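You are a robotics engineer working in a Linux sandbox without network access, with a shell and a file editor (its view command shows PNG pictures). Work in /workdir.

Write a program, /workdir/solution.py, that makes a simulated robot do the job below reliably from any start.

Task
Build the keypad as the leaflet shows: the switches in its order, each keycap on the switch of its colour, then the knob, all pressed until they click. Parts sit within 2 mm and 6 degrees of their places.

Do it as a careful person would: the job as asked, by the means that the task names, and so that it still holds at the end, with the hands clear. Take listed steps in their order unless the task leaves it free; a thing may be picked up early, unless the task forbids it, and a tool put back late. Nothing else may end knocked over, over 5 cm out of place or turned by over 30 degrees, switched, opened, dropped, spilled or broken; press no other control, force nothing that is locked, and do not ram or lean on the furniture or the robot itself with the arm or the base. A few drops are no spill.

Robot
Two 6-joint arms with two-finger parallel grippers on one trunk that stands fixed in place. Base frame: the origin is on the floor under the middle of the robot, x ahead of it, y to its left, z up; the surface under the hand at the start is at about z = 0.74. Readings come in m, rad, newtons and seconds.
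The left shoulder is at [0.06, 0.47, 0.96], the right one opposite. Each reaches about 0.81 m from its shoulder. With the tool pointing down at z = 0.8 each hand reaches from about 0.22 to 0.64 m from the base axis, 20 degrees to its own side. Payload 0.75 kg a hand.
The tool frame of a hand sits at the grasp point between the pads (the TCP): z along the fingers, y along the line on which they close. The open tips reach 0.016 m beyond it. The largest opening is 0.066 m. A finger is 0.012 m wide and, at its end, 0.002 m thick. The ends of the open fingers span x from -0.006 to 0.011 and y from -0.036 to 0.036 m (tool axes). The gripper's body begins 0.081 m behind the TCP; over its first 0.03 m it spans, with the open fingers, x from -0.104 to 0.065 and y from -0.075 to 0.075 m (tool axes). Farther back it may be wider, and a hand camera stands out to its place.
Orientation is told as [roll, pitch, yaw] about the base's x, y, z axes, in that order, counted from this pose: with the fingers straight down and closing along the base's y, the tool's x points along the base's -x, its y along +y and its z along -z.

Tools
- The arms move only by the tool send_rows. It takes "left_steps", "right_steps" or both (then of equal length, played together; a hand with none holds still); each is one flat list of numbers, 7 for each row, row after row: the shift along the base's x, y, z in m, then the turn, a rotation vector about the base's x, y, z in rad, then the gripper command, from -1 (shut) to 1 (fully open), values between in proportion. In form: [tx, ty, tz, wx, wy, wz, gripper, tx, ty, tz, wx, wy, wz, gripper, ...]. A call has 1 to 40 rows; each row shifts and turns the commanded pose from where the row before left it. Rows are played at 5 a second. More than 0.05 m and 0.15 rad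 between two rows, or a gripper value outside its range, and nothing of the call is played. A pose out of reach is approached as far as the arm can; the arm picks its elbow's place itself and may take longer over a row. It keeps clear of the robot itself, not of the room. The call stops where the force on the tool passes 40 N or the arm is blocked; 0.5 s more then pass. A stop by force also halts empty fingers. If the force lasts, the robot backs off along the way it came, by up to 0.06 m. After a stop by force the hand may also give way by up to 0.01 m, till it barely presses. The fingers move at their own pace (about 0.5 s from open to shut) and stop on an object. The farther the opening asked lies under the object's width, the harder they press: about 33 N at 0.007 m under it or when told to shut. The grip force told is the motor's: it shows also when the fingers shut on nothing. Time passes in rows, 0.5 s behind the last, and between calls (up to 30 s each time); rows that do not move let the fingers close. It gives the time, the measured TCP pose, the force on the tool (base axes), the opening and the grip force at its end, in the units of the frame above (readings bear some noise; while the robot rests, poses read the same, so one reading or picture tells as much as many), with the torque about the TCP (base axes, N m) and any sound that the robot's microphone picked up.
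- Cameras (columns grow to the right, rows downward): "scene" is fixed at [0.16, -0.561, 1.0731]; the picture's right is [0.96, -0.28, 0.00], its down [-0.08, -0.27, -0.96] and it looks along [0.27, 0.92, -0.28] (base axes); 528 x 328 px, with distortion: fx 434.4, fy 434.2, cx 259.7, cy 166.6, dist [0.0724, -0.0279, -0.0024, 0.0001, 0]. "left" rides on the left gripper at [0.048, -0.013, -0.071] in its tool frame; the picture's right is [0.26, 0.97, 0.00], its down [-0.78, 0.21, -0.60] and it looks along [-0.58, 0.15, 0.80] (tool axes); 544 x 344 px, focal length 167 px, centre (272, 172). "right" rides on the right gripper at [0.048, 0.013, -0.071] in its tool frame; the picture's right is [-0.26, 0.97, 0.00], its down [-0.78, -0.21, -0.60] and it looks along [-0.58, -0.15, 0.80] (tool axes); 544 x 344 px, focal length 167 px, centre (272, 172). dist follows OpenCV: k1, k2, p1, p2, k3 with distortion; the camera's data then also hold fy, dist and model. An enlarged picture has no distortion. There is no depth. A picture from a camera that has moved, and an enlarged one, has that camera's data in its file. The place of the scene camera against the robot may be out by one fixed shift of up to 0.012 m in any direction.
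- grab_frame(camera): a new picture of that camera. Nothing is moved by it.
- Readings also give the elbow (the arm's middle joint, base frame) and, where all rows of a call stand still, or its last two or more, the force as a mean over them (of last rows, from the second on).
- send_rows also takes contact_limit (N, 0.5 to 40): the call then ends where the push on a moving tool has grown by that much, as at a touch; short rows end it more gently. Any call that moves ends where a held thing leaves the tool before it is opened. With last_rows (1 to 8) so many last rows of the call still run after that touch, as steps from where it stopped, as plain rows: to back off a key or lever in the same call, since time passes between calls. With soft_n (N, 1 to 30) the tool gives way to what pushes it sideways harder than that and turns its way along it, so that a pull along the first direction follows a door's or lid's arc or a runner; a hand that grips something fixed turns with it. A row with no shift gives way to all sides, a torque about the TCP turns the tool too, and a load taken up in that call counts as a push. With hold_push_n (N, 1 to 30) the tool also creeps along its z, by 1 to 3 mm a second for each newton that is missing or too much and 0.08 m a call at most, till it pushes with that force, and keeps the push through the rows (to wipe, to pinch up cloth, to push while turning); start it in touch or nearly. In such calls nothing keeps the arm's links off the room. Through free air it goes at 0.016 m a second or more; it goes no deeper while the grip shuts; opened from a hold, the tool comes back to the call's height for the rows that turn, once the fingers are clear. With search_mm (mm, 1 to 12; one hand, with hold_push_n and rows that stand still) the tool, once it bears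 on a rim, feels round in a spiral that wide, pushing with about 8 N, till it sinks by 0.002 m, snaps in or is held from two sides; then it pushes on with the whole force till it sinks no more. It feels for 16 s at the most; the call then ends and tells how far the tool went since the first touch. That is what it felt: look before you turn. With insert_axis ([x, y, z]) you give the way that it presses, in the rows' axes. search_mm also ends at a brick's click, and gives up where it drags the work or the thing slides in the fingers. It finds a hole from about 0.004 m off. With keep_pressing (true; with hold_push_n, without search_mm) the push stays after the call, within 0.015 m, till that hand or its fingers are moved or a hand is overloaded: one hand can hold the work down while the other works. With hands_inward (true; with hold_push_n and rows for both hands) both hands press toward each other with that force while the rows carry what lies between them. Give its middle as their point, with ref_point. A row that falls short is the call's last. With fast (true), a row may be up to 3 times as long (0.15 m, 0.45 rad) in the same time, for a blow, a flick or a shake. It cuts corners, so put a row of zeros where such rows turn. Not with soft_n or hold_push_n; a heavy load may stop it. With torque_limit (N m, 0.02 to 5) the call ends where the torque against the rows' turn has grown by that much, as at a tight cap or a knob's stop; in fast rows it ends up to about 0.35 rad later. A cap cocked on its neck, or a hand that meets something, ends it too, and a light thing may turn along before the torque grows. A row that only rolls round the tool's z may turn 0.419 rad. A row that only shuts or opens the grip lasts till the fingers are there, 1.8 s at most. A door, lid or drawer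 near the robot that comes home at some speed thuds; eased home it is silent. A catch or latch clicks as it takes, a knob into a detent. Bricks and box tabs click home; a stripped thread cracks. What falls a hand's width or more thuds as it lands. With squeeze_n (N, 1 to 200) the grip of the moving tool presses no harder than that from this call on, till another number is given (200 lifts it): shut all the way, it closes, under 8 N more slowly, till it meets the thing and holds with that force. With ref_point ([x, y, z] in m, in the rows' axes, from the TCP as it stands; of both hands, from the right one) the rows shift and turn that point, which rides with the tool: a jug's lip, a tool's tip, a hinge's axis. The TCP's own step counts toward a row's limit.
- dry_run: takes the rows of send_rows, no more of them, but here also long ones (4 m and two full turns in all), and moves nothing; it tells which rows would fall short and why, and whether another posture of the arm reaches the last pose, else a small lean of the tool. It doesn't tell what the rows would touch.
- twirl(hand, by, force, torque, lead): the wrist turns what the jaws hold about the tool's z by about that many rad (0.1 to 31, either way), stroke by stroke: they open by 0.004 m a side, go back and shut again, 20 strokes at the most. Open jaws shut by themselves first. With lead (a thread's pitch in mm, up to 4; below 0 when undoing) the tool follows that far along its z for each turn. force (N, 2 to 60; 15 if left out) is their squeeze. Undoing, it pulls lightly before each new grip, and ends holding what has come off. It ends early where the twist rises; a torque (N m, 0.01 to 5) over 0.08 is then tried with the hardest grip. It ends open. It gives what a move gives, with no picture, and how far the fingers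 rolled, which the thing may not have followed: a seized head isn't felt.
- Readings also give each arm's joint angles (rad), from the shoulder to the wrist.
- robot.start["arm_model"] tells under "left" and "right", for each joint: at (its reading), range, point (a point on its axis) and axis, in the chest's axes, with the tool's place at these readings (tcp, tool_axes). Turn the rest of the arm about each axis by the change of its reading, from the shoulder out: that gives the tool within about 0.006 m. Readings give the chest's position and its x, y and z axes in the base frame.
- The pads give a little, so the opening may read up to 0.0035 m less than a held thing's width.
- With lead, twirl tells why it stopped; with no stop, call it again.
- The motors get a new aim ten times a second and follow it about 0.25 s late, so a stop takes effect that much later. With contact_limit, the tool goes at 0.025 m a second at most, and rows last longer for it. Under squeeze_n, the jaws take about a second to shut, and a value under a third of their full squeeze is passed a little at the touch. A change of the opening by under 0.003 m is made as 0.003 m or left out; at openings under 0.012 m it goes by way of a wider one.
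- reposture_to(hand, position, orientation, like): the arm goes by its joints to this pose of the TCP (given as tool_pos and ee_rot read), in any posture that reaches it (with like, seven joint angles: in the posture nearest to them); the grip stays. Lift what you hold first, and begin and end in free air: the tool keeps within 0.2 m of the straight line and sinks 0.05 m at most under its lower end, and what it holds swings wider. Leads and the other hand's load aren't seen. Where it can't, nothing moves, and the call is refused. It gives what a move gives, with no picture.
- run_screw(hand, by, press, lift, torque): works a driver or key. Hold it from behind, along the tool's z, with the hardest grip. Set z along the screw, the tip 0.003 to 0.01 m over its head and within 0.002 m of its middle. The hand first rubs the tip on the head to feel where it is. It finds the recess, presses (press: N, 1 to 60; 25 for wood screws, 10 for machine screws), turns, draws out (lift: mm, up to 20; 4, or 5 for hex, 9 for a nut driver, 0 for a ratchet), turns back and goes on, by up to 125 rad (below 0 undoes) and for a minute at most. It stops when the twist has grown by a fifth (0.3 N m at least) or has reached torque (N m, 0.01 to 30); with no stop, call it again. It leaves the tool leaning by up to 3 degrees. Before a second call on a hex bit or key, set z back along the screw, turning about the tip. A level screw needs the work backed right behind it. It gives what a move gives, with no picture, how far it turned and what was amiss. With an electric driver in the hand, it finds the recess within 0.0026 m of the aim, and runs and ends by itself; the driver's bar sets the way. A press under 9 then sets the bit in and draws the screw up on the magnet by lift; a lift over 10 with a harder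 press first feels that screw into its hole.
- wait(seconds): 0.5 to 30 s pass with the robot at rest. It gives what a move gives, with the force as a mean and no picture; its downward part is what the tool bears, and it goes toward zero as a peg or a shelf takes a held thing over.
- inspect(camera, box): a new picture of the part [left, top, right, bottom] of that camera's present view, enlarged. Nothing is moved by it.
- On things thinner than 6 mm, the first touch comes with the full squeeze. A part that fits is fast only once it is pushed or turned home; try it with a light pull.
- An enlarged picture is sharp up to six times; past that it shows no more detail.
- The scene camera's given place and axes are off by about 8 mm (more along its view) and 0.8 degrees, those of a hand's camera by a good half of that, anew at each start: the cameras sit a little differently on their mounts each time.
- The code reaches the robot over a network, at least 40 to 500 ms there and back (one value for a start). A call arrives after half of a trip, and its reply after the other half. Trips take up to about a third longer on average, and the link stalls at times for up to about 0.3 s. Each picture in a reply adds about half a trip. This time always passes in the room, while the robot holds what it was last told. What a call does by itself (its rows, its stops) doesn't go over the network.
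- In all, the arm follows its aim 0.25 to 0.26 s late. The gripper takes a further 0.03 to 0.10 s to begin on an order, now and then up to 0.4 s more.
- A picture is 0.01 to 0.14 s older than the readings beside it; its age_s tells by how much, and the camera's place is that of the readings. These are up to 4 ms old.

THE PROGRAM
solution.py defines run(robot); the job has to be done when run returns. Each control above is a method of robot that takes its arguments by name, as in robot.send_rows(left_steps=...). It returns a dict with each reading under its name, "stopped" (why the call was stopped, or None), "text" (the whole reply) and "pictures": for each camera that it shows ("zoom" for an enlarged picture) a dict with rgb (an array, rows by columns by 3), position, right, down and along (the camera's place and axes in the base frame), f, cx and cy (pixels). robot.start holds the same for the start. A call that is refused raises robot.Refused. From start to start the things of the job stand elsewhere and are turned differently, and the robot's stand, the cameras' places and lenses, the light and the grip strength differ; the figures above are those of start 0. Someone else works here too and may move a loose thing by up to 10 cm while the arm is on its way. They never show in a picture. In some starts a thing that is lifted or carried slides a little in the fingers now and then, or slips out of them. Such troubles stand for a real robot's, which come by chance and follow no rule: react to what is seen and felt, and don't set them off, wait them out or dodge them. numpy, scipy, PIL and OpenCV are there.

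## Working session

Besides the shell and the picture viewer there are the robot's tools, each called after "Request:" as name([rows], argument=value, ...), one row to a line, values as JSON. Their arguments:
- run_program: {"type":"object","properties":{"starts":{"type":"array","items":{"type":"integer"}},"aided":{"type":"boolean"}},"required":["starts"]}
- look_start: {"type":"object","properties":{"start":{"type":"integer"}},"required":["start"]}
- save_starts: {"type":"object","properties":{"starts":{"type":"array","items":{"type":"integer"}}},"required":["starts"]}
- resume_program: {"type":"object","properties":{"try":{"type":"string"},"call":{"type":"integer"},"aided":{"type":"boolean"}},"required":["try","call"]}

Start 0 reads:
time: 0.0
left_tool_pos: [0.4225, 0.3661, 0.9894]
left_ee_rot: [0.005, 0.021, 0.0]
left_wrist_force: [0.5, 0.2, -0.4]
left_wrist_torque: [0.02, 0.01, -0.03]
left_grip_width: 0.066
left_gripper_force: 0.1
left_joint angles: [0.279, 0.096, 0.0, 1.688, 0.002, 1.379, 0.278]
left_elbow: [0.1449, 0.4459, 1.2532]
right_tool_pos: [0.3504, -0.0085, 0.9503]
right_ee_rot: [-0.021, 0.012, 0.009]
right_wrist_force: [0.0, -0.4, -0.3]
right_wrist_torque: [-0.01, -0.03, 0.03]
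right_grip_width: 0.066
right_gripper_force: 0.1
right_joint angles: [1.009, 0.764, 0.0, 0.757, 0.0, 1.644, 1.0]
right_elbow: [0.1932, -0.258, 1.135]
chest position: [0.0, 0.0001, 0.9598]
chest axes: [[1.0, -0.0002, 0.0], [0.0002, 1.0, 0.0], [0.0, 0.0, 1.0]]
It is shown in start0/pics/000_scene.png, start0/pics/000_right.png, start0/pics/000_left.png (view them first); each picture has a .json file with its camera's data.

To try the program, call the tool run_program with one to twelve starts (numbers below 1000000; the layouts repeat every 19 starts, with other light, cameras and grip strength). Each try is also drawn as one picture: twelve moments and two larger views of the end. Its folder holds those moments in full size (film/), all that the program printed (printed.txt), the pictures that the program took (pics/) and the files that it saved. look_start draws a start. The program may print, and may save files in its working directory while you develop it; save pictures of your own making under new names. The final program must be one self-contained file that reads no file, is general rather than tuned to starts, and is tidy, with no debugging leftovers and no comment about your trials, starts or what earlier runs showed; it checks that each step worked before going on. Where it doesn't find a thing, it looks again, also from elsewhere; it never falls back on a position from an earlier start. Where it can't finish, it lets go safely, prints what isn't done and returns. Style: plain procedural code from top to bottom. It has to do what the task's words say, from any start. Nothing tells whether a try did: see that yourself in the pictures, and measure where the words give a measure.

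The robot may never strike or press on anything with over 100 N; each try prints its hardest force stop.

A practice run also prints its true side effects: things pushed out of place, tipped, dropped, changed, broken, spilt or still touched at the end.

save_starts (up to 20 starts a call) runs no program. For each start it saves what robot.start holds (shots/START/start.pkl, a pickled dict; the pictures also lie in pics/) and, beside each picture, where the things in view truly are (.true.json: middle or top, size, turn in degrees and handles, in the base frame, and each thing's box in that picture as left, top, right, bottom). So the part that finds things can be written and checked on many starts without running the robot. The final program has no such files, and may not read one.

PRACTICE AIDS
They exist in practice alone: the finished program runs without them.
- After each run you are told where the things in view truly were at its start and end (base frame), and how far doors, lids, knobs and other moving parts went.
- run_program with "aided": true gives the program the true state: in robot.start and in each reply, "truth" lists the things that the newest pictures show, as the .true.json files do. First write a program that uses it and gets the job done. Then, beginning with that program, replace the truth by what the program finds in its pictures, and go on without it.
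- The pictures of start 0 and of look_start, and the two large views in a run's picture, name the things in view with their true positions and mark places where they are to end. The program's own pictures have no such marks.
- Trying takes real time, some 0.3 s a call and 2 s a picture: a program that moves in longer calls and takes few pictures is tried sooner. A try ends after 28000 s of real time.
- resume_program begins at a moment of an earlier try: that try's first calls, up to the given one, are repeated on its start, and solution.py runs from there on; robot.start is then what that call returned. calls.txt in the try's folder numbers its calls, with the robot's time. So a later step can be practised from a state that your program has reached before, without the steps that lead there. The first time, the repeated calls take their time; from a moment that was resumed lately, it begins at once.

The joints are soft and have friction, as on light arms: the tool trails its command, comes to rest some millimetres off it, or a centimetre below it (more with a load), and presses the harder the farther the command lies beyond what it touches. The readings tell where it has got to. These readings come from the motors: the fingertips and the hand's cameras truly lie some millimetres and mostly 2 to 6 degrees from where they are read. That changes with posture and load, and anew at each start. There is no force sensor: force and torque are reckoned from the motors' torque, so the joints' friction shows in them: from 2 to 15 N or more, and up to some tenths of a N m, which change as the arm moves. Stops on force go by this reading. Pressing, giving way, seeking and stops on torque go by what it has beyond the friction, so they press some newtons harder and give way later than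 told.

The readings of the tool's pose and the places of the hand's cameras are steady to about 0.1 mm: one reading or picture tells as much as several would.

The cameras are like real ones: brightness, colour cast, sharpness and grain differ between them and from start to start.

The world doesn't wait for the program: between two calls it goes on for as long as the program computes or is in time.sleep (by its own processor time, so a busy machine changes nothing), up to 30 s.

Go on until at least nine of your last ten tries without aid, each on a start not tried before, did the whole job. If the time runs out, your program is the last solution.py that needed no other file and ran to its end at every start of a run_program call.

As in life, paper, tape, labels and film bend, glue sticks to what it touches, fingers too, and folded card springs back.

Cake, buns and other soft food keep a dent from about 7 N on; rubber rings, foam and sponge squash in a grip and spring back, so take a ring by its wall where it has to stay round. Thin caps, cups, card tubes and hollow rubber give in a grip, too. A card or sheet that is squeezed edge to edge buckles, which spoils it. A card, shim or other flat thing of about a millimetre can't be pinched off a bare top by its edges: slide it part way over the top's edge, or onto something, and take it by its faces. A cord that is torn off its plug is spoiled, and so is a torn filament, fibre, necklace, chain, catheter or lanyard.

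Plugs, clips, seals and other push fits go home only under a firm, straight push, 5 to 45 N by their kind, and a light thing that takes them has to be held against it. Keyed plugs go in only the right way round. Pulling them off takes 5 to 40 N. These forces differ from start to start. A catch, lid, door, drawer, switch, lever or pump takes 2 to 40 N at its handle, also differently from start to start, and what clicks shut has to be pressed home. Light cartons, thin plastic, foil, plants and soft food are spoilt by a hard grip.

```bash
cd /workdir; ls -laR . | head -50; cat start0/pics/*.json; nproc; free -g; python3 -V; python3 -c "import cv2, scipy, numpy; print(cv2.__version__, scipy.__version__, numpy.__version__)"
```

```text
.:
total 16
drwxr-xr-x  4 agent agent 4096 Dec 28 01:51 .
drwxr-xr-x 22 root  root  4096 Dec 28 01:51 ..
drwxr-xr-x  2 agent agent 4096 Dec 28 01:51 pics
drwxr-xr-x  3 agent agent 4096 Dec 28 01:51 start0

./pics:
total 8
drwxr-xr-x 2 agent agent 4096 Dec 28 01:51 .
drwxr-xr-x 4 agent agent 4096 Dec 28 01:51 ..

./start0:
total 12
drwxr-xr-x 3 agent agent 4096 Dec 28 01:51 .
drwxr-xr-x 4 agent agent 4096 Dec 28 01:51 ..
drwxr-xr-x 2 agent agent 4096 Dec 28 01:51 pics

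./start0/pics:
total 824
drwxr-xr-x 2 agent agent   4096 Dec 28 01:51 .
drwxr-xr-x 3 agent agent   4096 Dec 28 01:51 ..
-rw-r--r-- 1 agent agent    196 Jan  1  1970 000_left.json
-rw-r--r-- 1 agent agent 297064 Jan  1  1970 000_left.png
-rw-r--r-- 1 agent agent    199 Jan  1  1970 000_right.json
-rw-r--r-- 1 agent agent 258097 Jan  1  1970 000_right.png
-rw-r--r-- 1 agent agent    275 Jan  1  1970 000_scene.json
-rw-r--r-- 1 agent agent 260618 Jan  1  1970 000_scene.png
{"position": [0.3759, 0.3531, 1.0608], "right": [-0.2546, 0.967, 0.0097], "down": [0.7872, 0.2014, 0.5828], "along": [0.5617, 0.156, -0.8125], "f": 167.4, "cx": 272.0, "cy": 172.0, "age_s": 0.045}{"position": [0.3035, 0.005, 1.0227], "right": [0.2486, 0.9683, -0.0229], "down": [0.7841, -0.1874, 0.5916], "along": [0.5686, -0.1651, -0.8059], "f": 167.4, "cx": 272.0, "cy": 172.0, "age_s": 0.031}{"position": [0.16, -0.561, 1.0731], "right": [0.9606, -0.2781, 0.0], "down": [-0.0768, -0.2653, -0.9611], "along": [0.2673, 0.9232, -0.2762], "f": 434.4, "cx": 259.7, "cy": 166.6, "fy": 434.2, "dist": [0.0724, -0.0279, -0.0024, 0.0001, 0], "model": "radial", "age_s": 0.019}2
               total        used        free      shared  buff/cache   available
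Mem:               3           0           3           0           0           3
Swap:              0           0           0
Python 3.13.15
4.12.0 1.16.1 2.3.5
```

View /workdir/start0/pics/000_scene.png

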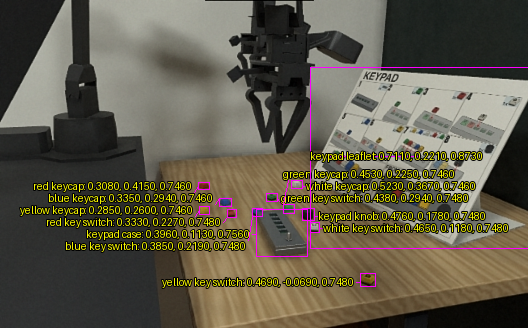

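View /workdir/start0/pics/000_right.png

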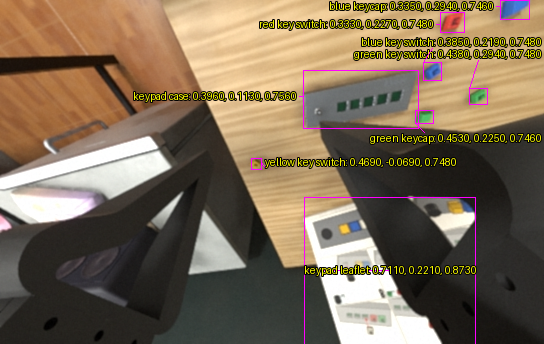

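View /workdir/start0/pics/000_left.png

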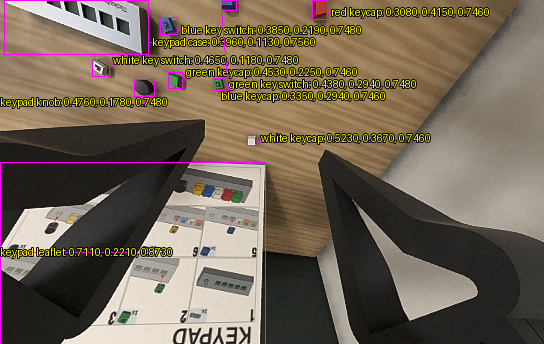

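Request:
save_starts(starts=[0,1,2,3,4,5,6,7,8,9,10,11,12,13,14,15,16,17,18])

```text
shots/0: start.pkl, pics/000_scene.true.json, pics/000_right.true.json, pics/000_left.true.json
shots/1: start.pkl, pics/000_scene.true.json, pics/000_right.true.json, pics/000_left.true.json
shots/2: start.pkl, pics/000_scene.true.json, pics/000_right.true.json, pics/000_left.true.json
shots/3: start.pkl, pics/000_scene.true.json, pics/000_right.true.json, pics/000_left.true.json
shots/4: start.pkl, pics/000_scene.true.json, pics/000_right.true.json, pics/000_left.true.json
shots/5: start.pkl, pics/000_scene.true.json, pics/000_right.true.json, pics/000_left.true.json
shots/6: start.pkl, pics/000_scene.true.json, pics/000_right.true.json, pics/000_left.true.json
shots/7: start.pkl, pics/000_scene.true.json, pics/000_right.true.json, pics/000_left.true.json
shots/8: start.pkl, pics/000_scene.true.json, pics/000_right.true.json, pics/000_left.true.json
shots/9: start.pkl, pics/000_scene.true.json, pics/000_right.true.json, pics/000_left.true.json
shots/10: start.pkl, pics/000_scene.true.json, pics/000_right.true.json, pics/000_left.true.json
shots/11: start.pkl, pics/000_scene.true.json, pics/000_right.true.json, pics/000_left.true.json
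shots/12: start.pkl, pics/000_scene.true.json, pics/000_right.true.json, pics/000_left.true.json
shots/13: start.pkl, pics/000_scene.true.json, pics/000_right.true.json, pics/000_left.true.json
shots/14: start.pkl, pics/000_scene.true.json, pics/000_right.true.json, pics/000_left.true.json
shots/15: start.pkl, pics/000_scene.true.json, pics/000_right.true.json, pics/000_left.true.json
shots/16: start.pkl, pics/000_scene.true.json, pics/000_right.true.json, pics/000_left.true.json
shots/17: start.pkl, pics/000_scene.true.json, pics/000_right.true.json, pics/000_left.true.json
shots/18: start.pkl, pics/000_scene.true.json, pics/000_right.true.json, pics/000_left.true.json
```

Request:
look_start(start=1)

```text
time: 0.0
left_tool_pos: [0.3513, 0.2971, 1.0443]
left_ee_rot: [0.01, 0.017, -0.001]
left_wrist_force: [-0.3, 1.1, -0.3]
left_wrist_torque: [-0.01, -0.06, -0.01]
left_grip_width: 0.066
left_gripper_force: 0.1
left_joint angles: [0.536, -0.054, 0.0, 1.688, 0.0, 1.527, 0.532]
left_elbow: [0.0971, 0.448, 1.2629]
right_tool_pos: [0.2858, -0.0352, 1.0624]
right_ee_rot: [-0.019, 0.011, 0.007]
right_wrist_force: [0.3, 0.6, 0.8]
right_wrist_torque: [-0.01, 0.01, -0.04]
right_grip_width: 0.066
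right_gripper_force: 0.1
right_joint angles: [1.091, 0.534, 0.0, 0.787, 0.002, 1.845, 1.084]
right_elbow: [0.1539, -0.2889, 1.188]
chest position: [-0.0002, -0.0001, 0.9599]
chest axes: [[1.0, -0.0002, 0.0], [0.0002, 1.0, 0.0], [0.0, 0.0, 1.0]]
pictures: runs/002_start1/pics/000_scene.png, runs/002_start1/pics/000_right.png, runs/002_start1/pics/000_left.png
```

```bash
cd /workdir; ls -R shots/0 runs; cat shots/0/pics/000_scene.true.json; echo; python3 -c "
import pickle
d=pickle.load(open('shots/0/start.pkl','rb'))
for k,v in d.items():
    if k=='pictures':
        for c,p in v.items(): print(c,{a:(b.shape if a=='rgb' else b) for a,b in p.items()})
    else: print(k,':',v)
"
```

```text
runs:
002_start1

runs/002_start1:
pics

runs/002_start1/pics:
000_left.json
000_left.png
000_right.json
000_right.png
000_scene.json
000_scene.png

shots/0:
pics
start.pkl

shots/0/pics:
000_left.json
000_left.png
000_left.true.json
000_right.json
000_right.png
000_right.true.json
000_scene.json
000_scene.png
000_scene.true.json
{"time_s": 0.0, "things": [{"name": "keypad case", "centre": [0.396, 0.113, 0.756], "size": [0.152, 0.052, 0.032], "yaw": -94.0, "tilt": 0, "foot_top_z": [0.74, 0.772], "box": [256, 209, 307, 256]}, {"name": "green key switch", "centre": [0.438, 0.294, 0.748], "size": [0.016, 0.016, 0.015], "yaw": -66.0, "tilt": 0, "foot_top_z": [0.74, 0.755], "box": [266, 193, 277, 201]}, {"name": "green keycap", "centre": [0.453, 0.225, 0.746], "size": [0.018, 0.018, 0.012], "yaw": -94.0, "tilt": 0, "foot_top_z": [0.74, 0.751], "box": [283, 204, 294, 213]}, {"name": "red key switch", "centre": [0.333, 0.227, 0.748], "size": [0.016, 0.016, 0.015], "yaw": 85.0, "tilt": 0, "foot_top_z": [0.74, 0.755], "box": [227, 209, 236, 217]}, {"name": "red keycap", "centre": [0.308, 0.415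, 0.746], "size": [0.018, 0.018, 0.012], "yaw": -62.0, "tilt": 0, "foot_top_z": [0.74, 0.751], "box": [198, 182, 209, 189]}, {"name": "white key switch", "centre": [0.465, 0.118, 0.748], "size": [0.016, 0.016, 0.015], "yaw": 155.0, "tilt": 0, "foot_top_z": [0.74, 0.755], "box": [310, 222, 319, 232]}, {"name": "white keycap", "centre": [0.523, 0.367, 0.746], "size": [0.018, 0.018, 0.012], "yaw": -74.0, "tilt": 0, "foot_top_z": [0.74, 0.751], "box": [291, 180, 302, 188]}, {"name": "blue key switch", "centre": [0.385, 0.219, 0.748], "size": [0.016, 0.016, 0.015], "yaw": 118.0, "tilt": 0, "foot_top_z": [0.74, 0.755], "box": [252, 208, 262, 216]}, {"name": "blue keycap", "centre": [0.335, 0.294, 0.746], "size": [0.018, 0.018, 0.012], "yaw": 16.0, "tilt": 0, "foot_top_z": [0.74, 0.751], "box": [219, 198, 231, 206]}, {"name": "yellow key switch", "centre": [0.469, -0.069, 0.748], "size": [0.016, 0.016, 0.015], "yaw": -143.0, "tilt": 0, "foot_top_z": [0.74, 0.755], "box": [360, 273, 375, 286]}, {"name": "yellow keycap", "centre": [0.285, 0.26, 0.746], "size": [0.018, 0.018, 0.012], "yaw": 0.0, "tilt": 0, "foot_top_z": [0.74, 0.751], "box": [199, 206, 209, 214]}, {"name": "keypad knob", "centre": [0.476, 0.178, 0.748], "size": [0.022, 0.022, 0.016], "yaw": 121.0, "tilt": 0, "foot_top_z": [0.74, 0.756], "box": [302, 208, 314, 220]}, {"name": "keypad leaflet", "centre": [0.711, 0.221, 0.873], "size": [0.42, 0.193, 0.265], "yaw": -78.0, "tilt": 0, "foot_top_z": [0.74, 1.005], "box": [310, 67, 531, 248]}]}
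stopped : None
text : time: 0.0
left_tool_pos: [0.4225, 0.3661, 0.9894]
left_ee_rot: [0.005, 0.021, 0.0]
left_wrist_force: [0.5, 0.2, -0.4]
left_wrist_torque: [0.02, 0.01, -0.03]
left_grip_width: 0.066
left_gripper_force: 0.1
left_joint angles: [0.279, 0.096, 0.0, 1.688, 0.002, 1.379, 0.278]
left_elbow: [0.1449, 0.4459, 1.2532]
right_tool_pos: [0.3504, -0.0085, 0.9503]
right_ee_rot: [-0.021, 0.012, 0.009]
right_wrist_force: [0.0, -0.4, -0.3]
right_wrist_torque: [-0.01, -0.03, 0.03]
right_grip_width: 0.066
right_gripper_force: 0.1
right_joint angles: [1.009, 0.764, 0.0, 0.757, 0.0, 1.644, 1.0]
right_elbow: [0.1932, -0.258, 1.135]
chest position: [0.0, 0.0001, 0.9598]
chest axes: [[1.0, -0.0002, 0.0], [0.0002, 1.0, 0.0], [0.0, 0.0, 1.0]]
time : 0.0
left_tool_pos : [0.4225, 0.3661, 0.9894]
left_ee_rot : [0.005, 0.021, 0.0]
left_wrist_force : [0.5, 0.2, -0.4]
left_wrist_torque : [0.02, 0.01, -0.03]
left_grip_width : 0.066
left_gripper_force : 0.1
left_joint angles : [0.279, 0.096, 0.0, 1.688, 0.002, 1.379, 0.278]
left_elbow : [0.1449, 0.4459, 1.2532]
right_tool_pos : [0.3504, -0.0085, 0.9503]
right_ee_rot : [-0.021, 0.012, 0.009]
right_wrist_force : [0.0, -0.4, -0.3]
right_wrist_torque : [-0.01, -0.03, 0.03]
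right_grip_width : 0.066
right_gripper_force : 0.1
right_joint angles : [1.009, 0.764, 0.0, 0.757, 0.0, 1.644, 1.0]
right_elbow : [0.1932, -0.258, 1.135]
chest position : [0.0, 0.0001, 0.9598]
chest axes : [[1.0, -0.0002, 0.0], [0.0002, 1.0, 0.0], [0.0, 0.0, 1.0]]
scene {'position': array([ 0.16  , -0.561 ,  1.0731]), 'right': array([ 0.9606, -0.2781,  0.    ]), 'down': array([-0.0768, -0.2653, -0.9611]), 'along': array([ 0.2673,  0.9232, -0.2762]), 'f': 434.4, 'cx': 259.7, 'cy': 166.6, 'fy': 434.2, 'dist': array([ 0.0724, -0.0279, -0.0024,  0.0001,  0.    ]), 'model': 'radial', 'age_s': 0.019, 'rgb': (328, 528, 3)}
right {'position': array([0.3035, 0.005 , 1.0227]), 'right': array([ 0.2486,  0.9683, -0.0229]), 'down': array([ 0.7841, -0.1874,  0.5916]), 'along': array([ 0.5686, -0.1651, -0.8059]), 'f': 167.4, 'cx': 272.0, 'cy': 172.0, 'age_s': 0.031, 'rgb': (344, 544, 3)}
left {'position': array([0.3759, 0.3531, 1.0608]), 'right': array([-0.2546,  0.967 ,  0.0097]), 'down': array([0.7872, 0.2014, 0.5828]), 'along': array([ 0.5617,  0.156 , -0.8125]), 'f': 167.4, 'cx': 272.0, 'cy': 172.0, 'age_s': 0.045, 'rgb': (344, 544, 3)}
arm_model : {'left': {'at': [0.27855, 0.09617, 0.0, 1.68826, 0.0014, 1.37846, 0.27698], 'range': [[-3.05433, 3.05433], [-1.81514, 1.22173], [0.0, 0.0], [0.03491, 3.10669], [-3.05433, 3.05433], [-1.8326, 2.19911], [-3.05433, 3.05433]], 'point': [[0.06, 0.47, -0.048], [0.06, 0.47, 0.0], [0.06, 0.47, 0.0], [0.1447, 0.4458, 0.2929], [0.3326, 0.3921, 0.2505], [0.4266, 0.3652, 0.2293], [0.4244, 0.3657, 0.1246]], 'axis': [[0.0, 0.0, -1.0], [0.2749, 0.9615, 0.0], [0.0, 0.0, 0.0], [0.2749, 0.9615, 0.0], [-0.9396, 0.2686, 0.212], [0.2746, 0.9616, -0.0013], [0.0209, -0.0046, 0.9998]], 'slides': [False, False, False, False, False, False, False], 'tcp': [0.4225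, 0.3661, 0.0296], 'tool_axes': [[-0.9998, 0.0004, 0.0201], [0.0005, 1.0, 0.0046], [-0.0201, 0.0046, -0.9998]]}, 'right': {'at': [1.00932, 0.76376, 0.0, 0.758, 0.00017, 1.6448, 1.00007], 'range': [[-3.05433, 3.05433], [-1.81514, 1.22173], [0.0, 0.0], [0.03491, 3.10669], [-3.05433, 3.05433], [-1.8326, 2.19911], [-3.05433, 3.05433]], 'point': [[0.06, -0.47, -0.048], [0.06, -0.47, 0.0], [0.06, -0.47, 0.0], [0.1934, -0.258, 0.1755], [0.2998, -0.0889, 0.1853], [0.3529, -0.0043, 0.1902], [0.3515, -0.0065, 0.0855]], 'axis': [[0.0, 0.0, 1.0], [-0.8465, 0.5325, 0.0], [0.0, 0.0, 0.0], [-0.8465, 0.5325, 0.0], [0.5318, 0.8454, 0.049], [-0.8465, 0.5324, 0.0002], [-0.0135, -0.021, -0.9997]], 'slides': [False, False, False, False, False, False, False], 'tcp': [0.3503, -0.0085, -0.0095], 'tool_axes': [[-0.9999, -0.0082, 0.0129], [-0.0085, 0.9997, -0.0209], [-0.0127, -0.021, -0.9997]]}}
```

View /workdir/runs/002_start1/pics/000_scene.png

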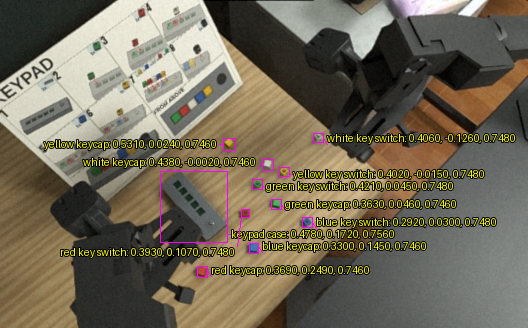

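```bash
cd /workdir; mkdir -p tmp; cat > mont.py <<'E'
import pickle, numpy as np, cv2, json
for cam in ['scene','left','right']:
    ims=[]
    for s in range(19):
        d=pickle.load(open(f'shots/{s}/start.pkl','rb'))
        im=d['pictures'][cam]['rgb'][:,:,::-1].copy()
        cv2.putText(im,str(s),(5,25),0,0.8,(0,255,255),2)
        c=np.zeros((344,544,3),np.uint8); h,w=im.shape[:2]; c[:min(h,344),:min(w,544)]=im[:344,:544]
        ims.append(c)
        if cam=='scene':
            p=d['pictures'][cam]; print(s,im.shape,p['position'],p['along'],p['f'],p.get('dist'),p.get('model'), d['pictures']['left']['f'], d['pictures']['left']['rgb'].shape, d['pictures']['left'].get('dist'))
    ims.append(np.zeros_like(ims[0])); ims+= [ims[-1]]*4
    for k in range(2):
        cv2.imwrite(f'tmp/m_{cam}{k}.png',np.vstack([np.hstack(ims[k*12+r*3:k*12+r*3+3]) for r in range(4 if k==0 else 3)]))
for s in range(19):
    d=pickle.load(open(f'shots/{s}/start.pkl','rb'))
    th={}
    for cam in ['scene','left','right']:
        for t in json.load(open(f'shots/{s}/pics/000_{cam}.true.json'))['things']: th[t['name']]=t
    print('==',s,d['left_tool_pos'],d['right_tool_pos'],d['chest position'], d['arm_model']['left']['point'][0], len(th))
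    for n,t in th.items():
        if 'case' in n or 'leaf' in n or 'key' not in n: print('   ',n,t['centre'],t['size'],t['yaw'],t['tilt'],t['foot_top_z'])
    print('   ',' '.join(f"{n.replace('key ','').replace('key','')}:{t['centre'][0]:.2f},{t['centre'][1]:.2f}"+(f" tilt{t['tilt']}" if t['tilt'] else '') for n,t in th.items() if not('case' in n or 'leaf' in n)))
E
python3 mont.py
```

```text
0 (328, 528, 3) [ 0.16   -0.561   1.0731] [ 0.2673  0.9232 -0.2762] 434.4 [ 0.0724 -0.0279 -0.0024  0.0001  0.    ] radial 167.4 (344, 544, 3) None
1 (328, 528, 3) [0.2213 0.2533 1.6361] [ 0.2464 -0.2426 -0.9383] 434.4 [ 0.0724 -0.0279 -0.0024  0.0001  0.    ] radial 167.4 (344, 544, 3) None
2 (328, 528, 3) [0.2706 0.2572 1.6902] [ 0.2013 -0.2445 -0.9485] 434.2 [ 0.0724 -0.0279 -0.0024  0.0001  0.    ] radial 167.4 (344, 544, 3) None
3 (328, 528, 3) [ 0.2369 -0.6866  1.0689] [ 0.1633  0.9587 -0.2329] 434.4 [ 0.0724 -0.0279 -0.0024  0.0001  0.    ] radial 167.4 (344, 544, 3) None
4 (328, 528, 3) [-0.2095 -0.2959  1.3196] [ 0.5528  0.6104 -0.5673] 434.4 [ 0.0724 -0.0279 -0.0024  0.0001  0.    ] radial 167.4 (344, 544, 3) None
5 (328, 528, 3) [0.1352 0.197  1.625 ] [ 0.3649 -0.1033 -0.9253] 406.5 [ 0.0724 -0.0279 -0.0024  0.0001  0.    ] radial 167.4 (344, 544, 3) None
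6 (328, 528, 3) [0.0052 0.3131 1.6609] [ 0.3063 -0.1679 -0.937 ] 365.6 [ 0.0724 -0.0279 -0.0024  0.0001  0.    ] radial 167.4 (344, 544, 3) None
7 (328, 528, 3) [ 0.2767 -0.5645  1.3024] [ 0.1946  0.8063 -0.5586] 434.4 [ 0.0724 -0.0279 -0.0024  0.0001  0.    ] radial 167.4 (344, 544, 3) None
8 (328, 528, 3) [0.1448 0.2794 1.6747] [ 0.283  -0.1844 -0.9412] 381.9 [ 0.0724 -0.0279 -0.0024  0.0001  0.    ] radial 167.4 (344, 544, 3) None
9 (328, 528, 3) [-0.1522 -0.4837  1.1415] [ 0.5513  0.7789 -0.2988] 434.4 [ 0.0724 -0.0279 -0.0024  0.0001  0.    ] radial 167.4 (344, 544, 3) None
10 (328, 528, 3) [0.1177 0.1698 1.6926] [ 0.2915 -0.0705 -0.954 ] 364.2 [ 0.0724 -0.0279 -0.0024  0.0001  0.    ] radial 167.4 (344, 544, 3) None
11 (328, 528, 3) [ 0.3273 -0.4566  1.333 ] [ 0.1416  0.7954 -0.5894] 423.5 [ 0.0724 -0.0279 -0.0024  0.0001  0.    ] radial 167.4 (344, 544, 3) None
12 (328, 528, 3) [-0.1495 -0.3358  1.3103] [ 0.6253  0.5585 -0.545 ] 434.4 [ 0.0724 -0.0279 -0.0024  0.0001  0.    ] radial 167.4 (344, 544, 3) None
13 (328, 528, 3) [-0.1672 -0.2004  1.573 ] [ 0.5995  0.1367 -0.7886] 434.4 [ 0.0724 -0.0279 -0.0024  0.0001  0.    ] radial 167.4 (344, 544, 3) None
14 (328, 528, 3) [0.1093 0.3068 1.6672] [ 0.2238 -0.1916 -0.9556] 434.4 [ 0.0724 -0.0279 -0.0024  0.0001  0.    ] radial 167.4 (344, 544, 3) None
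15 (328, 528, 3) [-0.1869 -0.4713  1.0969] [ 0.6362  0.7302 -0.249 ] 434.4 [ 0.0724 -0.0279 -0.0024  0.0001  0.    ] radial 167.4 (344, 544, 3) None
16 (328, 528, 3) [0.1837 0.2212 1.7149] [ 0.1312 -0.0255 -0.991 ] 336.5 [ 0.0724 -0.0279 -0.0024  0.0001  0.    ] radial 167.4 (344, 544, 3) None
17 (328, 528, 3) [-0.335  -0.2407  1.1843] [ 0.8974  0.2542 -0.3606] 434.4 [ 0.0724 -0.0279 -0.0024  0.0001  0.    ] radial 167.4 (344, 544, 3) None
18 (328, 528, 3) [ 0.1418 -0.5494  1.0589] [ 0.3505  0.9071 -0.2329] 433.6 [ 0.0724 -0.0279 -0.0024  0.0001  0.    ] radial 167.4 (344, 544, 3) None
== 0 [0.4225, 0.3661, 0.9894] [0.3504, -0.0085, 0.9503] [0.0, 0.0001, 0.9598] [0.06, 0.47, -0.048] 13
    keypad case [0.396, 0.113, 0.756] [0.152, 0.052, 0.032] -94.0 0 [0.74, 0.772]
    keypad leaflet [0.711, 0.221, 0.873] [0.42, 0.193, 0.265] -78.0 0 [0.74, 1.005]
    green switch:0.44,0.29 green cap:0.45,0.23 red switch:0.33,0.23 red cap:0.31,0.41 white switch:0.47,0.12 white cap:0.52,0.37 blue switch:0.39,0.22 blue cap:0.34,0.29 yellow switch:0.47,-0.07 yellow cap:0.28,0.26 pad knob:0.48,0.18
== 1 [0.3513, 0.2971, 1.0443] [0.2858, -0.0352, 1.0624] [-0.0002, -0.0001, 0.9599] [0.06, 0.47, -0.048] 12
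    keypad case [0.478, 0.172, 0.756] [0.152, 0.052, 0.032] 177.0 0 [0.74, 0.772]
    green switch:0.42,0.04 green cap:0.36,0.05 red switch:0.39,0.11 red cap:0.37,0.25 white switch:0.41,-0.13 white cap:0.44,-0.00 blue switch:0.29,0.03 blue cap:0.33,0.14 yellow switch:0.40,-0.01 yellow cap:0.53,0.02 pad knob:0.42,0.35
== 2 [0.3548, 0.2219, 1.0654] [0.2827, -0.0555, 1.0416] [0.0, -0.0, 0.9603] [0.06, 0.47, -0.048] 12
    keypad case [0.545, 0.136, 0.756] [0.152, 0.052, 0.032] -94.0 0 [0.74, 0.772]
    green switch:0.65,0.19 green cap:0.45,0.09 red switch:0.40,0.05 red cap:0.51,0.25 white switch:0.55,-0.10 white cap:0.66,0.26 blue switch:0.44,-0.02 blue cap:0.49,0.34 yellow switch:0.36,-0.10 yellow cap:0.58,-0.01 pad knob:0.41,0.30
== 3 [0.3168, 0.1589, 1.076] [0.2788, -0.0746, 1.0393] [-0.0002, 0.0, 0.96] [0.06, 0.47, -0.048] 12
    keypad case [0.385, 0.07, 0.756] [0.152, 0.052, 0.032] 82.0 0 [0.74, 0.772]
    green switch:0.58,0.11 green cap:0.39,0.35 red switch:0.49,-0.07 red cap:0.57,0.16 white switch:0.49,0.11 white cap:0.60,0.39 blue switch:0.54,0.09 blue cap:0.54,0.37 yellow switch:0.34,-0.12 yellow cap:0.42,0.25 pad knob:0.57,0.23
== 4 [0.3114, 0.317, 1.0101] [0.3497, -0.0279, 0.9892] [0.0001, -0.0001, 0.9599] [0.06, 0.47, -0.048] 13
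    keypad case [0.237, 0.037, 0.756] [0.152, 0.052, 0.032] 87.0 0 [0.74, 0.772]
    keypad leaflet [0.622, 0.106, 0.873] [0.42, 0.193, 0.265] -102.0 0 [0.74, 1.005]
    green switch:0.23,-0.08 green cap:0.45,0.27 red switch:0.40,0.18 red cap:0.32,0.16 white switch:0.34,0.05 white cap:0.29,0.37 blue switch:0.33,0.21 blue cap:0.26,0.31 yellow switch:0.46,0.09 yellow cap:0.35,0.11 pad knob:0.32,0.01
== 5 [0.415, 0.2605, 1.0165] [0.2734, -0.0911, 1.0591] [-0.0, -0.0001, 0.9601] [0.06, 0.47, -0.048] 13
    keypad case [0.45, 0.027, 0.756] [0.152, 0.052, 0.032] -167.0 0 [0.74, 0.772]
    keypad leaflet [0.769, 0.126, 0.873] [0.42, 0.193, 0.265] -97.0 0 [0.74, 1.005]
    green switch:0.40,0.31 green cap:0.54,-0.07 red switch:0.42,0.13 red cap:0.51,0.24 white switch:0.34,-0.01 white cap:0.50,0.11 blue switch:0.32,-0.07 blue cap:0.47,0.15 yellow switch:0.48,-0.05 yellow cap:0.62,0.02 pad knob:0.45,0.22
== 6 [0.3345, 0.3464, 0.9779] [0.2863, -0.0262, 1.0493] [0.0001, 0.0002, 0.9601] [0.06, 0.47, -0.048] 13
    keypad case [0.365, 0.163, 0.756] [0.152, 0.052, 0.032] -172.0 0 [0.74, 0.772]
    keypad leaflet [0.639, 0.182, 0.873] [0.42, 0.193, 0.265] -96.0 0 [0.74, 1.005]
    green switch:0.39,0.10 green cap:0.29,0.02 red switch:0.25,0.26 red cap:0.45,0.25 white switch:0.33,0.07 white cap:0.23,0.04 blue switch:0.34,-0.03 blue cap:0.24,0.16 yellow switch:0.40,0.06 yellow cap:0.48,-0.02 pad knob:0.42,0.30
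== 7 [0.4476, 0.3851, 1.0242] [0.2849, -0.0442, 1.0714] [0.0001, -0.0001, 0.9598] [0.06, 0.47, -0.048] 13
    keypad case [0.456, 0.06, 0.756] [0.152, 0.052, 0.032] -113.0 0 [0.74, 0.772]
    keypad leaflet [0.715, 0.12, 0.873] [0.42, 0.193, 0.265] -81.0 0 [0.74, 1.005]
    green switch:0.28,0.04 green cap:0.36,0.05 red switch:0.31,-0.00 red cap:0.43,0.34 white switch:0.48,-0.05 white cap:0.53,0.19 blue switch:0.46,-0.13 blue cap:0.42,0.21 yellow switch:0.35,0.14 yellow cap:0.30,0.17 pad knob:0.34,0.18
== 8 [0.3455, 0.2365, 1.0728] [0.3316, -0.1209, 0.9872] [0.0, 0.0, 0.9599] [0.06, 0.47, -0.0481] 12
    keypad case [0.338, 0.14, 0.756] [0.152, 0.052, 0.032] 163.0 0 [0.74, 0.772]
    green switch:0.42,-0.05 green cap:0.31,0.36 red switch:0.55,0.07 red cap:0.46,0.10 white switch:0.37,0.30 white cap:0.30,0.05 blue switch:0.40,0.06 blue cap:0.47,0.17 yellow switch:0.47,-0.11 yellow cap:0.35,0.07 pad knob:0.28,0.24
== 9 [0.4088, 0.3492, 1.0022] [0.3501, -0.0195, 0.9508] [-0.0002, -0.0001, 0.96] [0.06, 0.47, -0.0481] 13
    keypad case [0.455, 0.181, 0.756] [0.152, 0.052, 0.032] -175.0 0 [0.74, 0.772]
    keypad leaflet [0.701, 0.194, 0.873] [0.42, 0.193, 0.265] -96.0 0 [0.74, 1.005]
    green switch:0.53,0.02 green cap:0.41,-0.01 red switch:0.41,-0.10 red cap:0.44,0.06 white switch:0.33,-0.05 white cap:0.31,0.31 blue switch:0.38,0.26 blue cap:0.34,0.14 yellow switch:0.37,0.04 yellow cap:0.52,0.27 pad knob:0.34,0.35
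== 10 [0.4675, 0.3637, 1.0199] [0.2817, -0.0659, 1.06] [0.0002, 0.0, 0.96] [0.06, 0.47, -0.048] 13
    keypad case [0.503, 0.22, 0.756] [0.152, 0.052, 0.032] 117.0 0 [0.74, 0.772]
    keypad leaflet [0.76, 0.181, 0.873] [0.42, 0.193, 0.265] -93.0 0 [0.74, 1.005]
    green switch:0.42,0.05 green cap:0.38,0.17 red switch:0.32,-0.07 red cap:0.40,0.24 white switch:0.38,0.05 white cap:0.31,0.03 blue switch:0.35,-0.03 blue cap:0.56,0.38 yellow switch:0.53,-0.03 yellow cap:0.60,0.18 pad knob:0.31,0.24
== 11 [0.3404, 0.2435, 1.0293] [0.2822, -0.057, 1.0329] [0.0002, -0.0001, 0.96] [0.06, 0.47, -0.048] 12
    keypad case [0.537, 0.193, 0.756] [0.152, 0.052, 0.032] -78.0 0 [0.74, 0.772]
    green switch:0.42,0.25 green cap:0.32,0.22 red switch:0.58,-0.05 red cap:0.39,0.43 white switch:0.37,0.15 white cap:0.47,0.22 blue switch:0.52,0.33 blue cap:0.45,0.15 yellow switch:0.42,0.05 yellow cap:0.56,-0.01 pad knob:0.56,0.39
== 12 [0.3647, 0.2028, 1.029] [0.2832, -0.0526, 1.0663] [0.0002, 0.0002, 0.96] [0.06, 0.47, -0.048] 13
    keypad case [0.346, -0.006, 0.756] [0.152, 0.052, 0.032] -176.0 0 [0.74, 0.772]
    keypad leaflet [0.726, 0.129, 0.873] [0.42, 0.193, 0.265] -92.0 0 [0.74, 1.005]
    green switch:0.45,0.17 green cap:0.37,0.43 red switch:0.32,0.16 red cap:0.40,0.18 white switch:0.41,-0.07 white cap:0.53,0.22 blue switch:0.28,0.26 blue cap:0.27,0.20 yellow switch:0.57,-0.07 yellow cap:0.54,0.32 pad knob:0.49,0.01
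== 13 [0.3519, -0.0086, 0.9504] [0.33, -0.3895, 0.9863] [0.0, -0.0, 0.9599] [0.06, 0.47, -0.0481] 12
    keypad case [0.402, -0.124, 0.756] [0.152, 0.052, 0.032] 28.0 0 [0.74, 0.772]
    keypad leaflet [0.601, -0.354, 0.873] [0.42, 0.193, 0.265] -139.0 0 [0.74, 1.005]
    green switch:0.33,-0.26 green cap:0.32,-0.02 red switch:0.42,-0.21 red cap:0.38,0.02 white switch:0.51,-0.01 white cap:0.24,-0.07 blue cap:0.26,-0.17 yellow switch:0.29,-0.33 yellow cap:0.55,-0.19 pad knob:0.30,-0.08
== 14 [0.3984, 0.4282, 1.0134] [0.3499, -0.0226, 0.9514] [0.0001, -0.0001, 0.9598] [0.06, 0.47, -0.048] 13
    keypad case [0.421, 0.156, 0.756] [0.152, 0.052, 0.032] 118.0 0 [0.74, 0.772]
    keypad leaflet [0.597, 0.245, 0.873] [0.42, 0.193, 0.265] -91.0 0 [0.74, 1.005]
    green switch:0.35,0.02 green cap:0.44,0.36 red switch:0.28,0.17 red cap:0.30,0.34 white switch:0.33,0.13 white cap:0.33,0.19 blue switch:0.26,0.28 blue cap:0.24,0.38 yellow switch:0.32,-0.04 yellow cap:0.40,0.29 pad knob:0.35,0.32
== 15 [0.3124, 0.1675, 1.0691] [0.3402, -0.0896, 1.0029] [-0.0, -0.0001, 0.96] [0.06, 0.47, -0.048] 13
    keypad case [0.434, 0.066, 0.756] [0.152, 0.052, 0.032] -90.0 0 [0.74, 0.772]
    keypad leaflet [0.691, 0.176, 0.873] [0.42, 0.193, 0.265] -88.0 0 [0.74, 1.005]
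    green switch:0.49,0.24 green cap:0.53,-0.00 red switch:0.31,0.07 red cap:0.36,0.17 white switch:0.36,0.08 white cap:0.29,-0.07 blue switch:0.29,-0.03 blue cap:0.37,0.13 yellow switch:0.51,0.14 yellow cap:0.42,0.19 pad knob:0.51,0.09
== 16 [0.3754, 0.3964, 1.0178] [0.3501, -0.0293, 1.0012] [-0.0, 0.0001, 0.9599] [0.06, 0.47, -0.048] 13
    keypad case [0.452, 0.076, 0.756] [0.152, 0.052, 0.032] -178.0 0 [0.74, 0.772]
    keypad leaflet [0.689, 0.221, 0.873] [0.42, 0.193, 0.265] -95.0 0 [0.74, 1.005]
    green switch:0.36,-0.01 green cap:0.53,0.28 red switch:0.41,-0.02 red cap:0.34,0.09 white switch:0.42,0.15 white cap:0.41,0.38 blue switch:0.37,0.27 blue cap:0.50,0.15 yellow switch:0.27,0.28 yellow cap:0.36,0.18 pad knob:0.38,0.22
== 17 [0.2803, 0.0728, 1.0653] [0.3671, -0.1983, 1.032] [-0.0, 0.0, 0.9603] [0.06, 0.47, -0.048] 13
    keypad case [0.432, -0.124, 0.756] [0.152, 0.052, 0.032] -122.0 0 [0.74, 0.772]
    keypad leaflet [0.683, -0.294, 0.873] [0.42, 0.193, 0.265] -132.0 0 [0.74, 1.005]
    green switch:0.49,0.04 green cap:0.47,-0.24 red switch:0.61,-0.18 red cap:0.27,-0.17 white switch:0.36,-0.22 white cap:0.35,-0.01 blue switch:0.30,-0.13 blue cap:0.50,-0.21 yellow switch:0.41,0.03 yellow cap:0.49,-0.01 pad knob:0.59,-0.02
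== 18 [0.3385, 0.2454, 1.0601] [0.2835, -0.0493, 1.0628] [-0.0002, -0.0, 0.9601] [0.06, 0.47, -0.048] 12
    keypad case [0.481, 0.105, 0.756] [0.152, 0.052, 0.032] -179.0 0 [0.74, 0.772]
    green switch:0.44,0.17 green cap:0.56,0.24 red switch:0.38,0.01 red cap:0.42,0.38 white switch:0.34,-0.05 white cap:0.48,0.21 blue switch:0.44,0.30 blue cap:0.38,0.32 yellow switch:0.52,0.17 yellow cap:0.42,-0.03 pad knob:0.37,0.10
```

View /workdir/tmp/m_scene0.png

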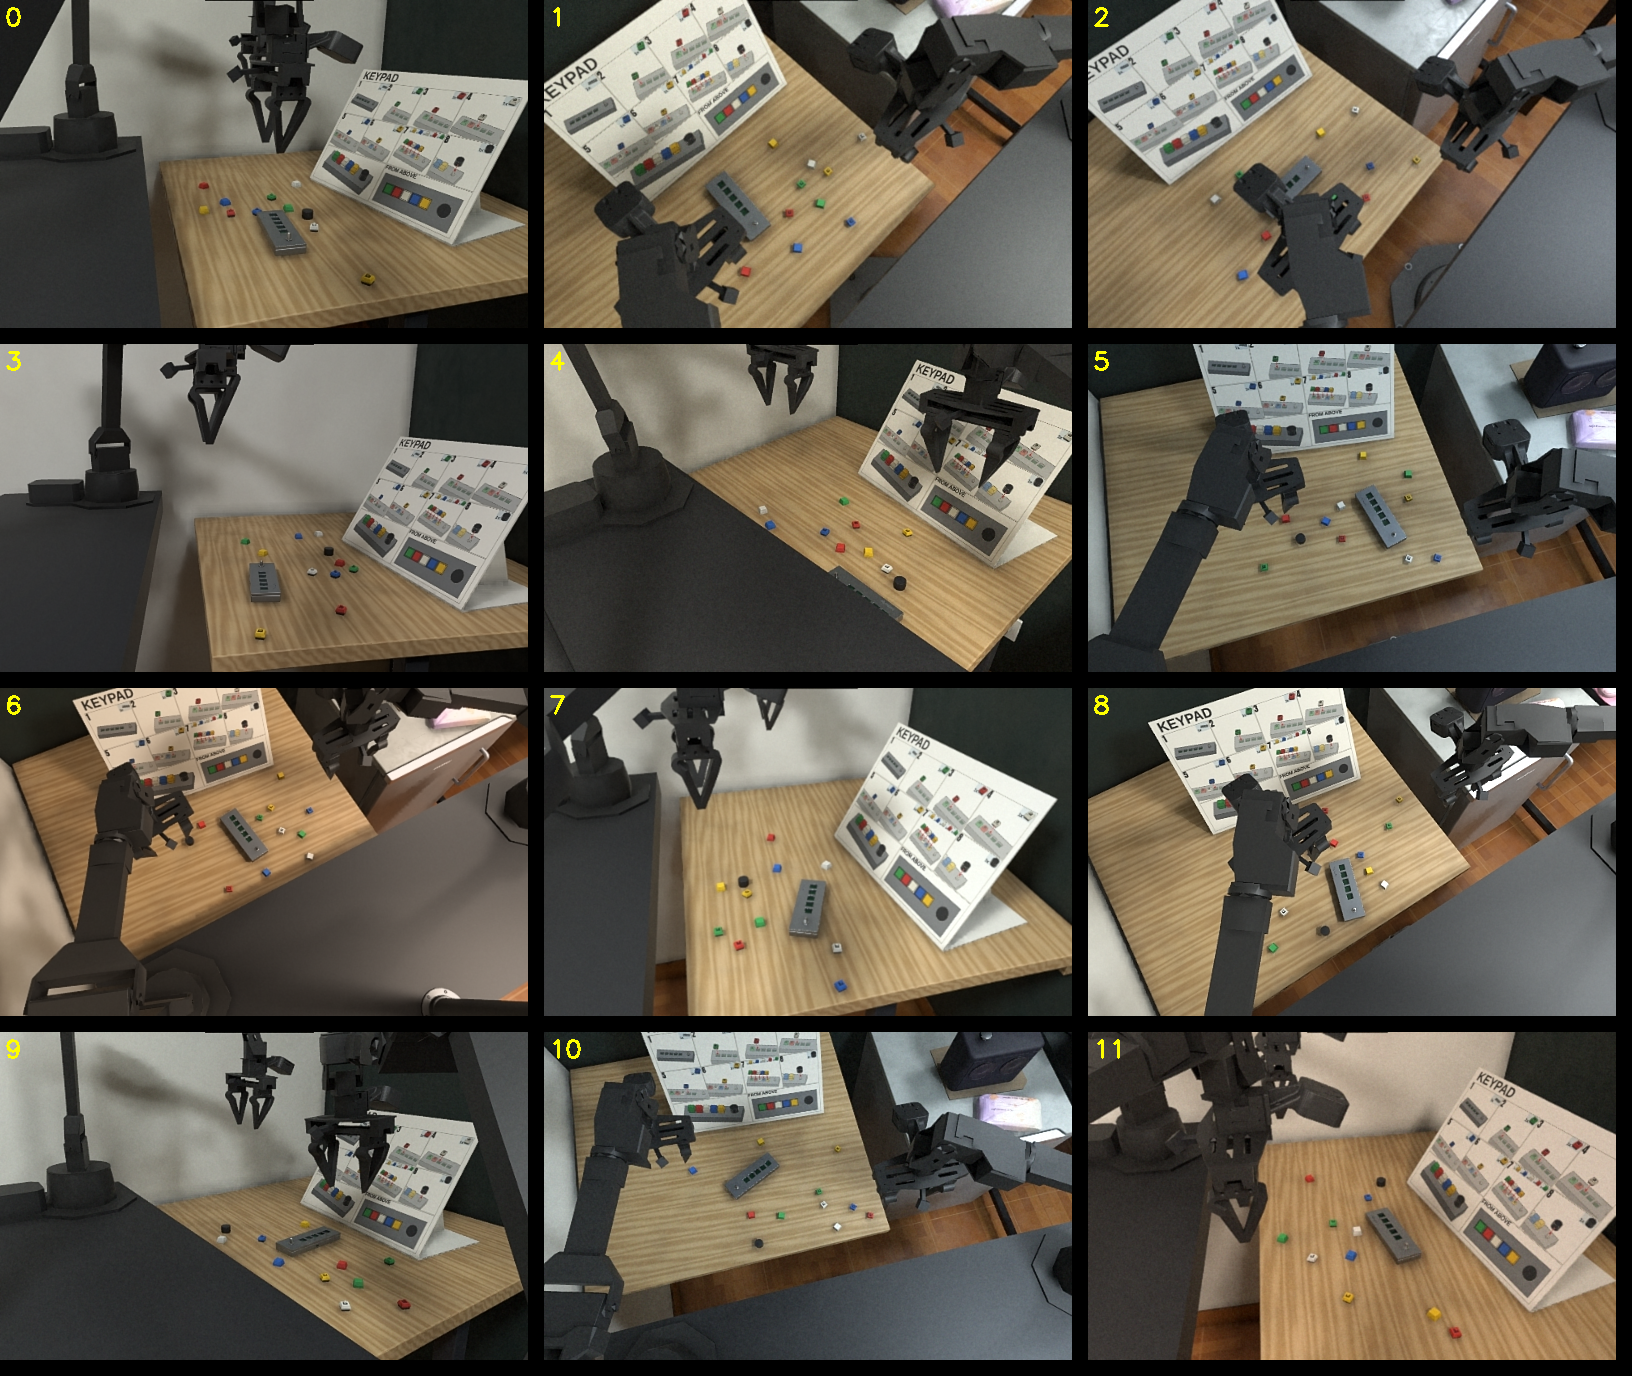

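View /workdir/tmp/m_scene1.png

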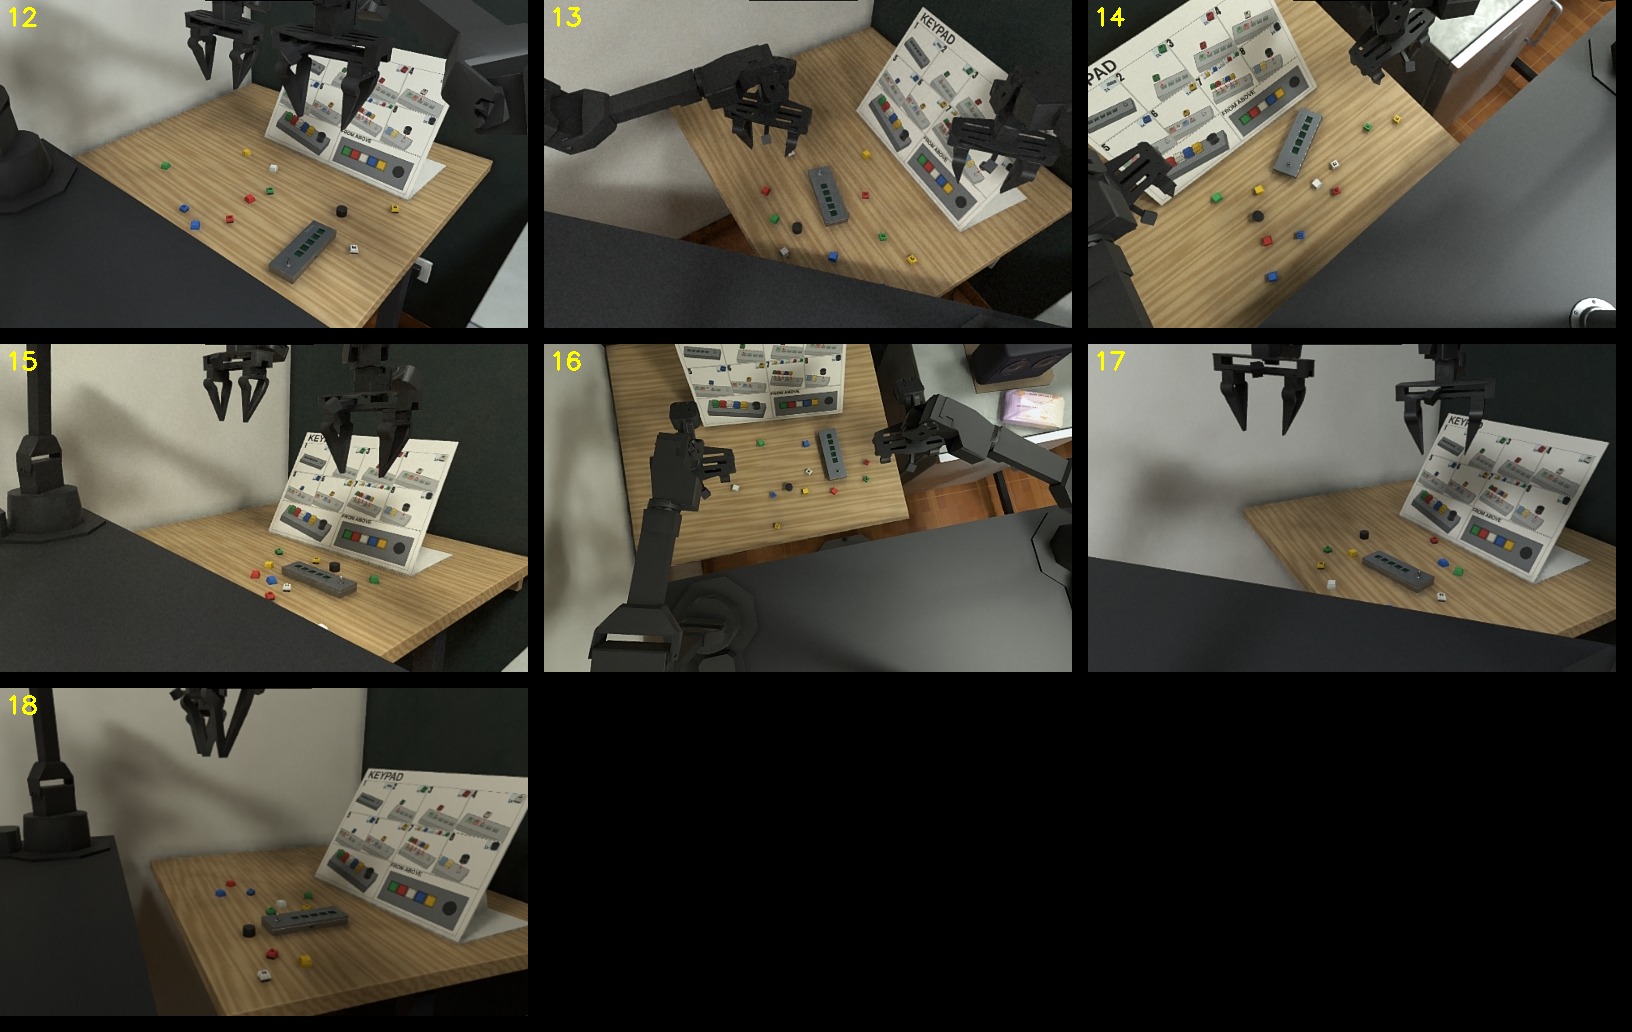

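```bash
cd /workdir; cat > solution.py <<'E'
import numpy as np, cv2, time
def run(robot):
    def z(cam, box, name):
        t=time.time()
        r=robot.inspect(camera=cam, box=box)
        p=r['pictures']['zoom']
        print(name, r['text'], {k:(v.shape if k=='rgb' else v) for k,v in p.items()}, list(r.keys()), time.time()-t)
        cv2.imwrite(name+'.png', p['rgb'][:,:,::-1])
    z('scene',[305,60,528,250],'z_leaf')
    z('scene',[240,195,328,260],'z_case')
    z('scene',[340,255,395,300],'z_ysw')
    z('scene',[190,175,240,222],'z_caps')
    z('right',[300,60,420,140],'z_case_r')
    z('left',[80,40,200,110],'z_l')
    z('left',[0,0,544,344],'z_lfull')
    r=robot.grab_frame(camera='left'); print(r['text'])
    r=robot.send_rows(left_steps=[0,0,0,0,0,0,1]); print(r['text']); print(r.keys(), r['pictures'].keys())
    r=robot.dry_run(left_steps=[0,-0.45,-0.2,0,0,0,1]); print(r['text']); print(r.keys())
    r=robot.dry_run(left_steps=[0.3,-0.45,-0.2,0,0,0,1]); print(r['text']); print({k:v for k,v in r.items() if k!='pictures'})
    print([a for a in dir(robot) if not a.startswith('_')])
E
```

```text
(no output)
```

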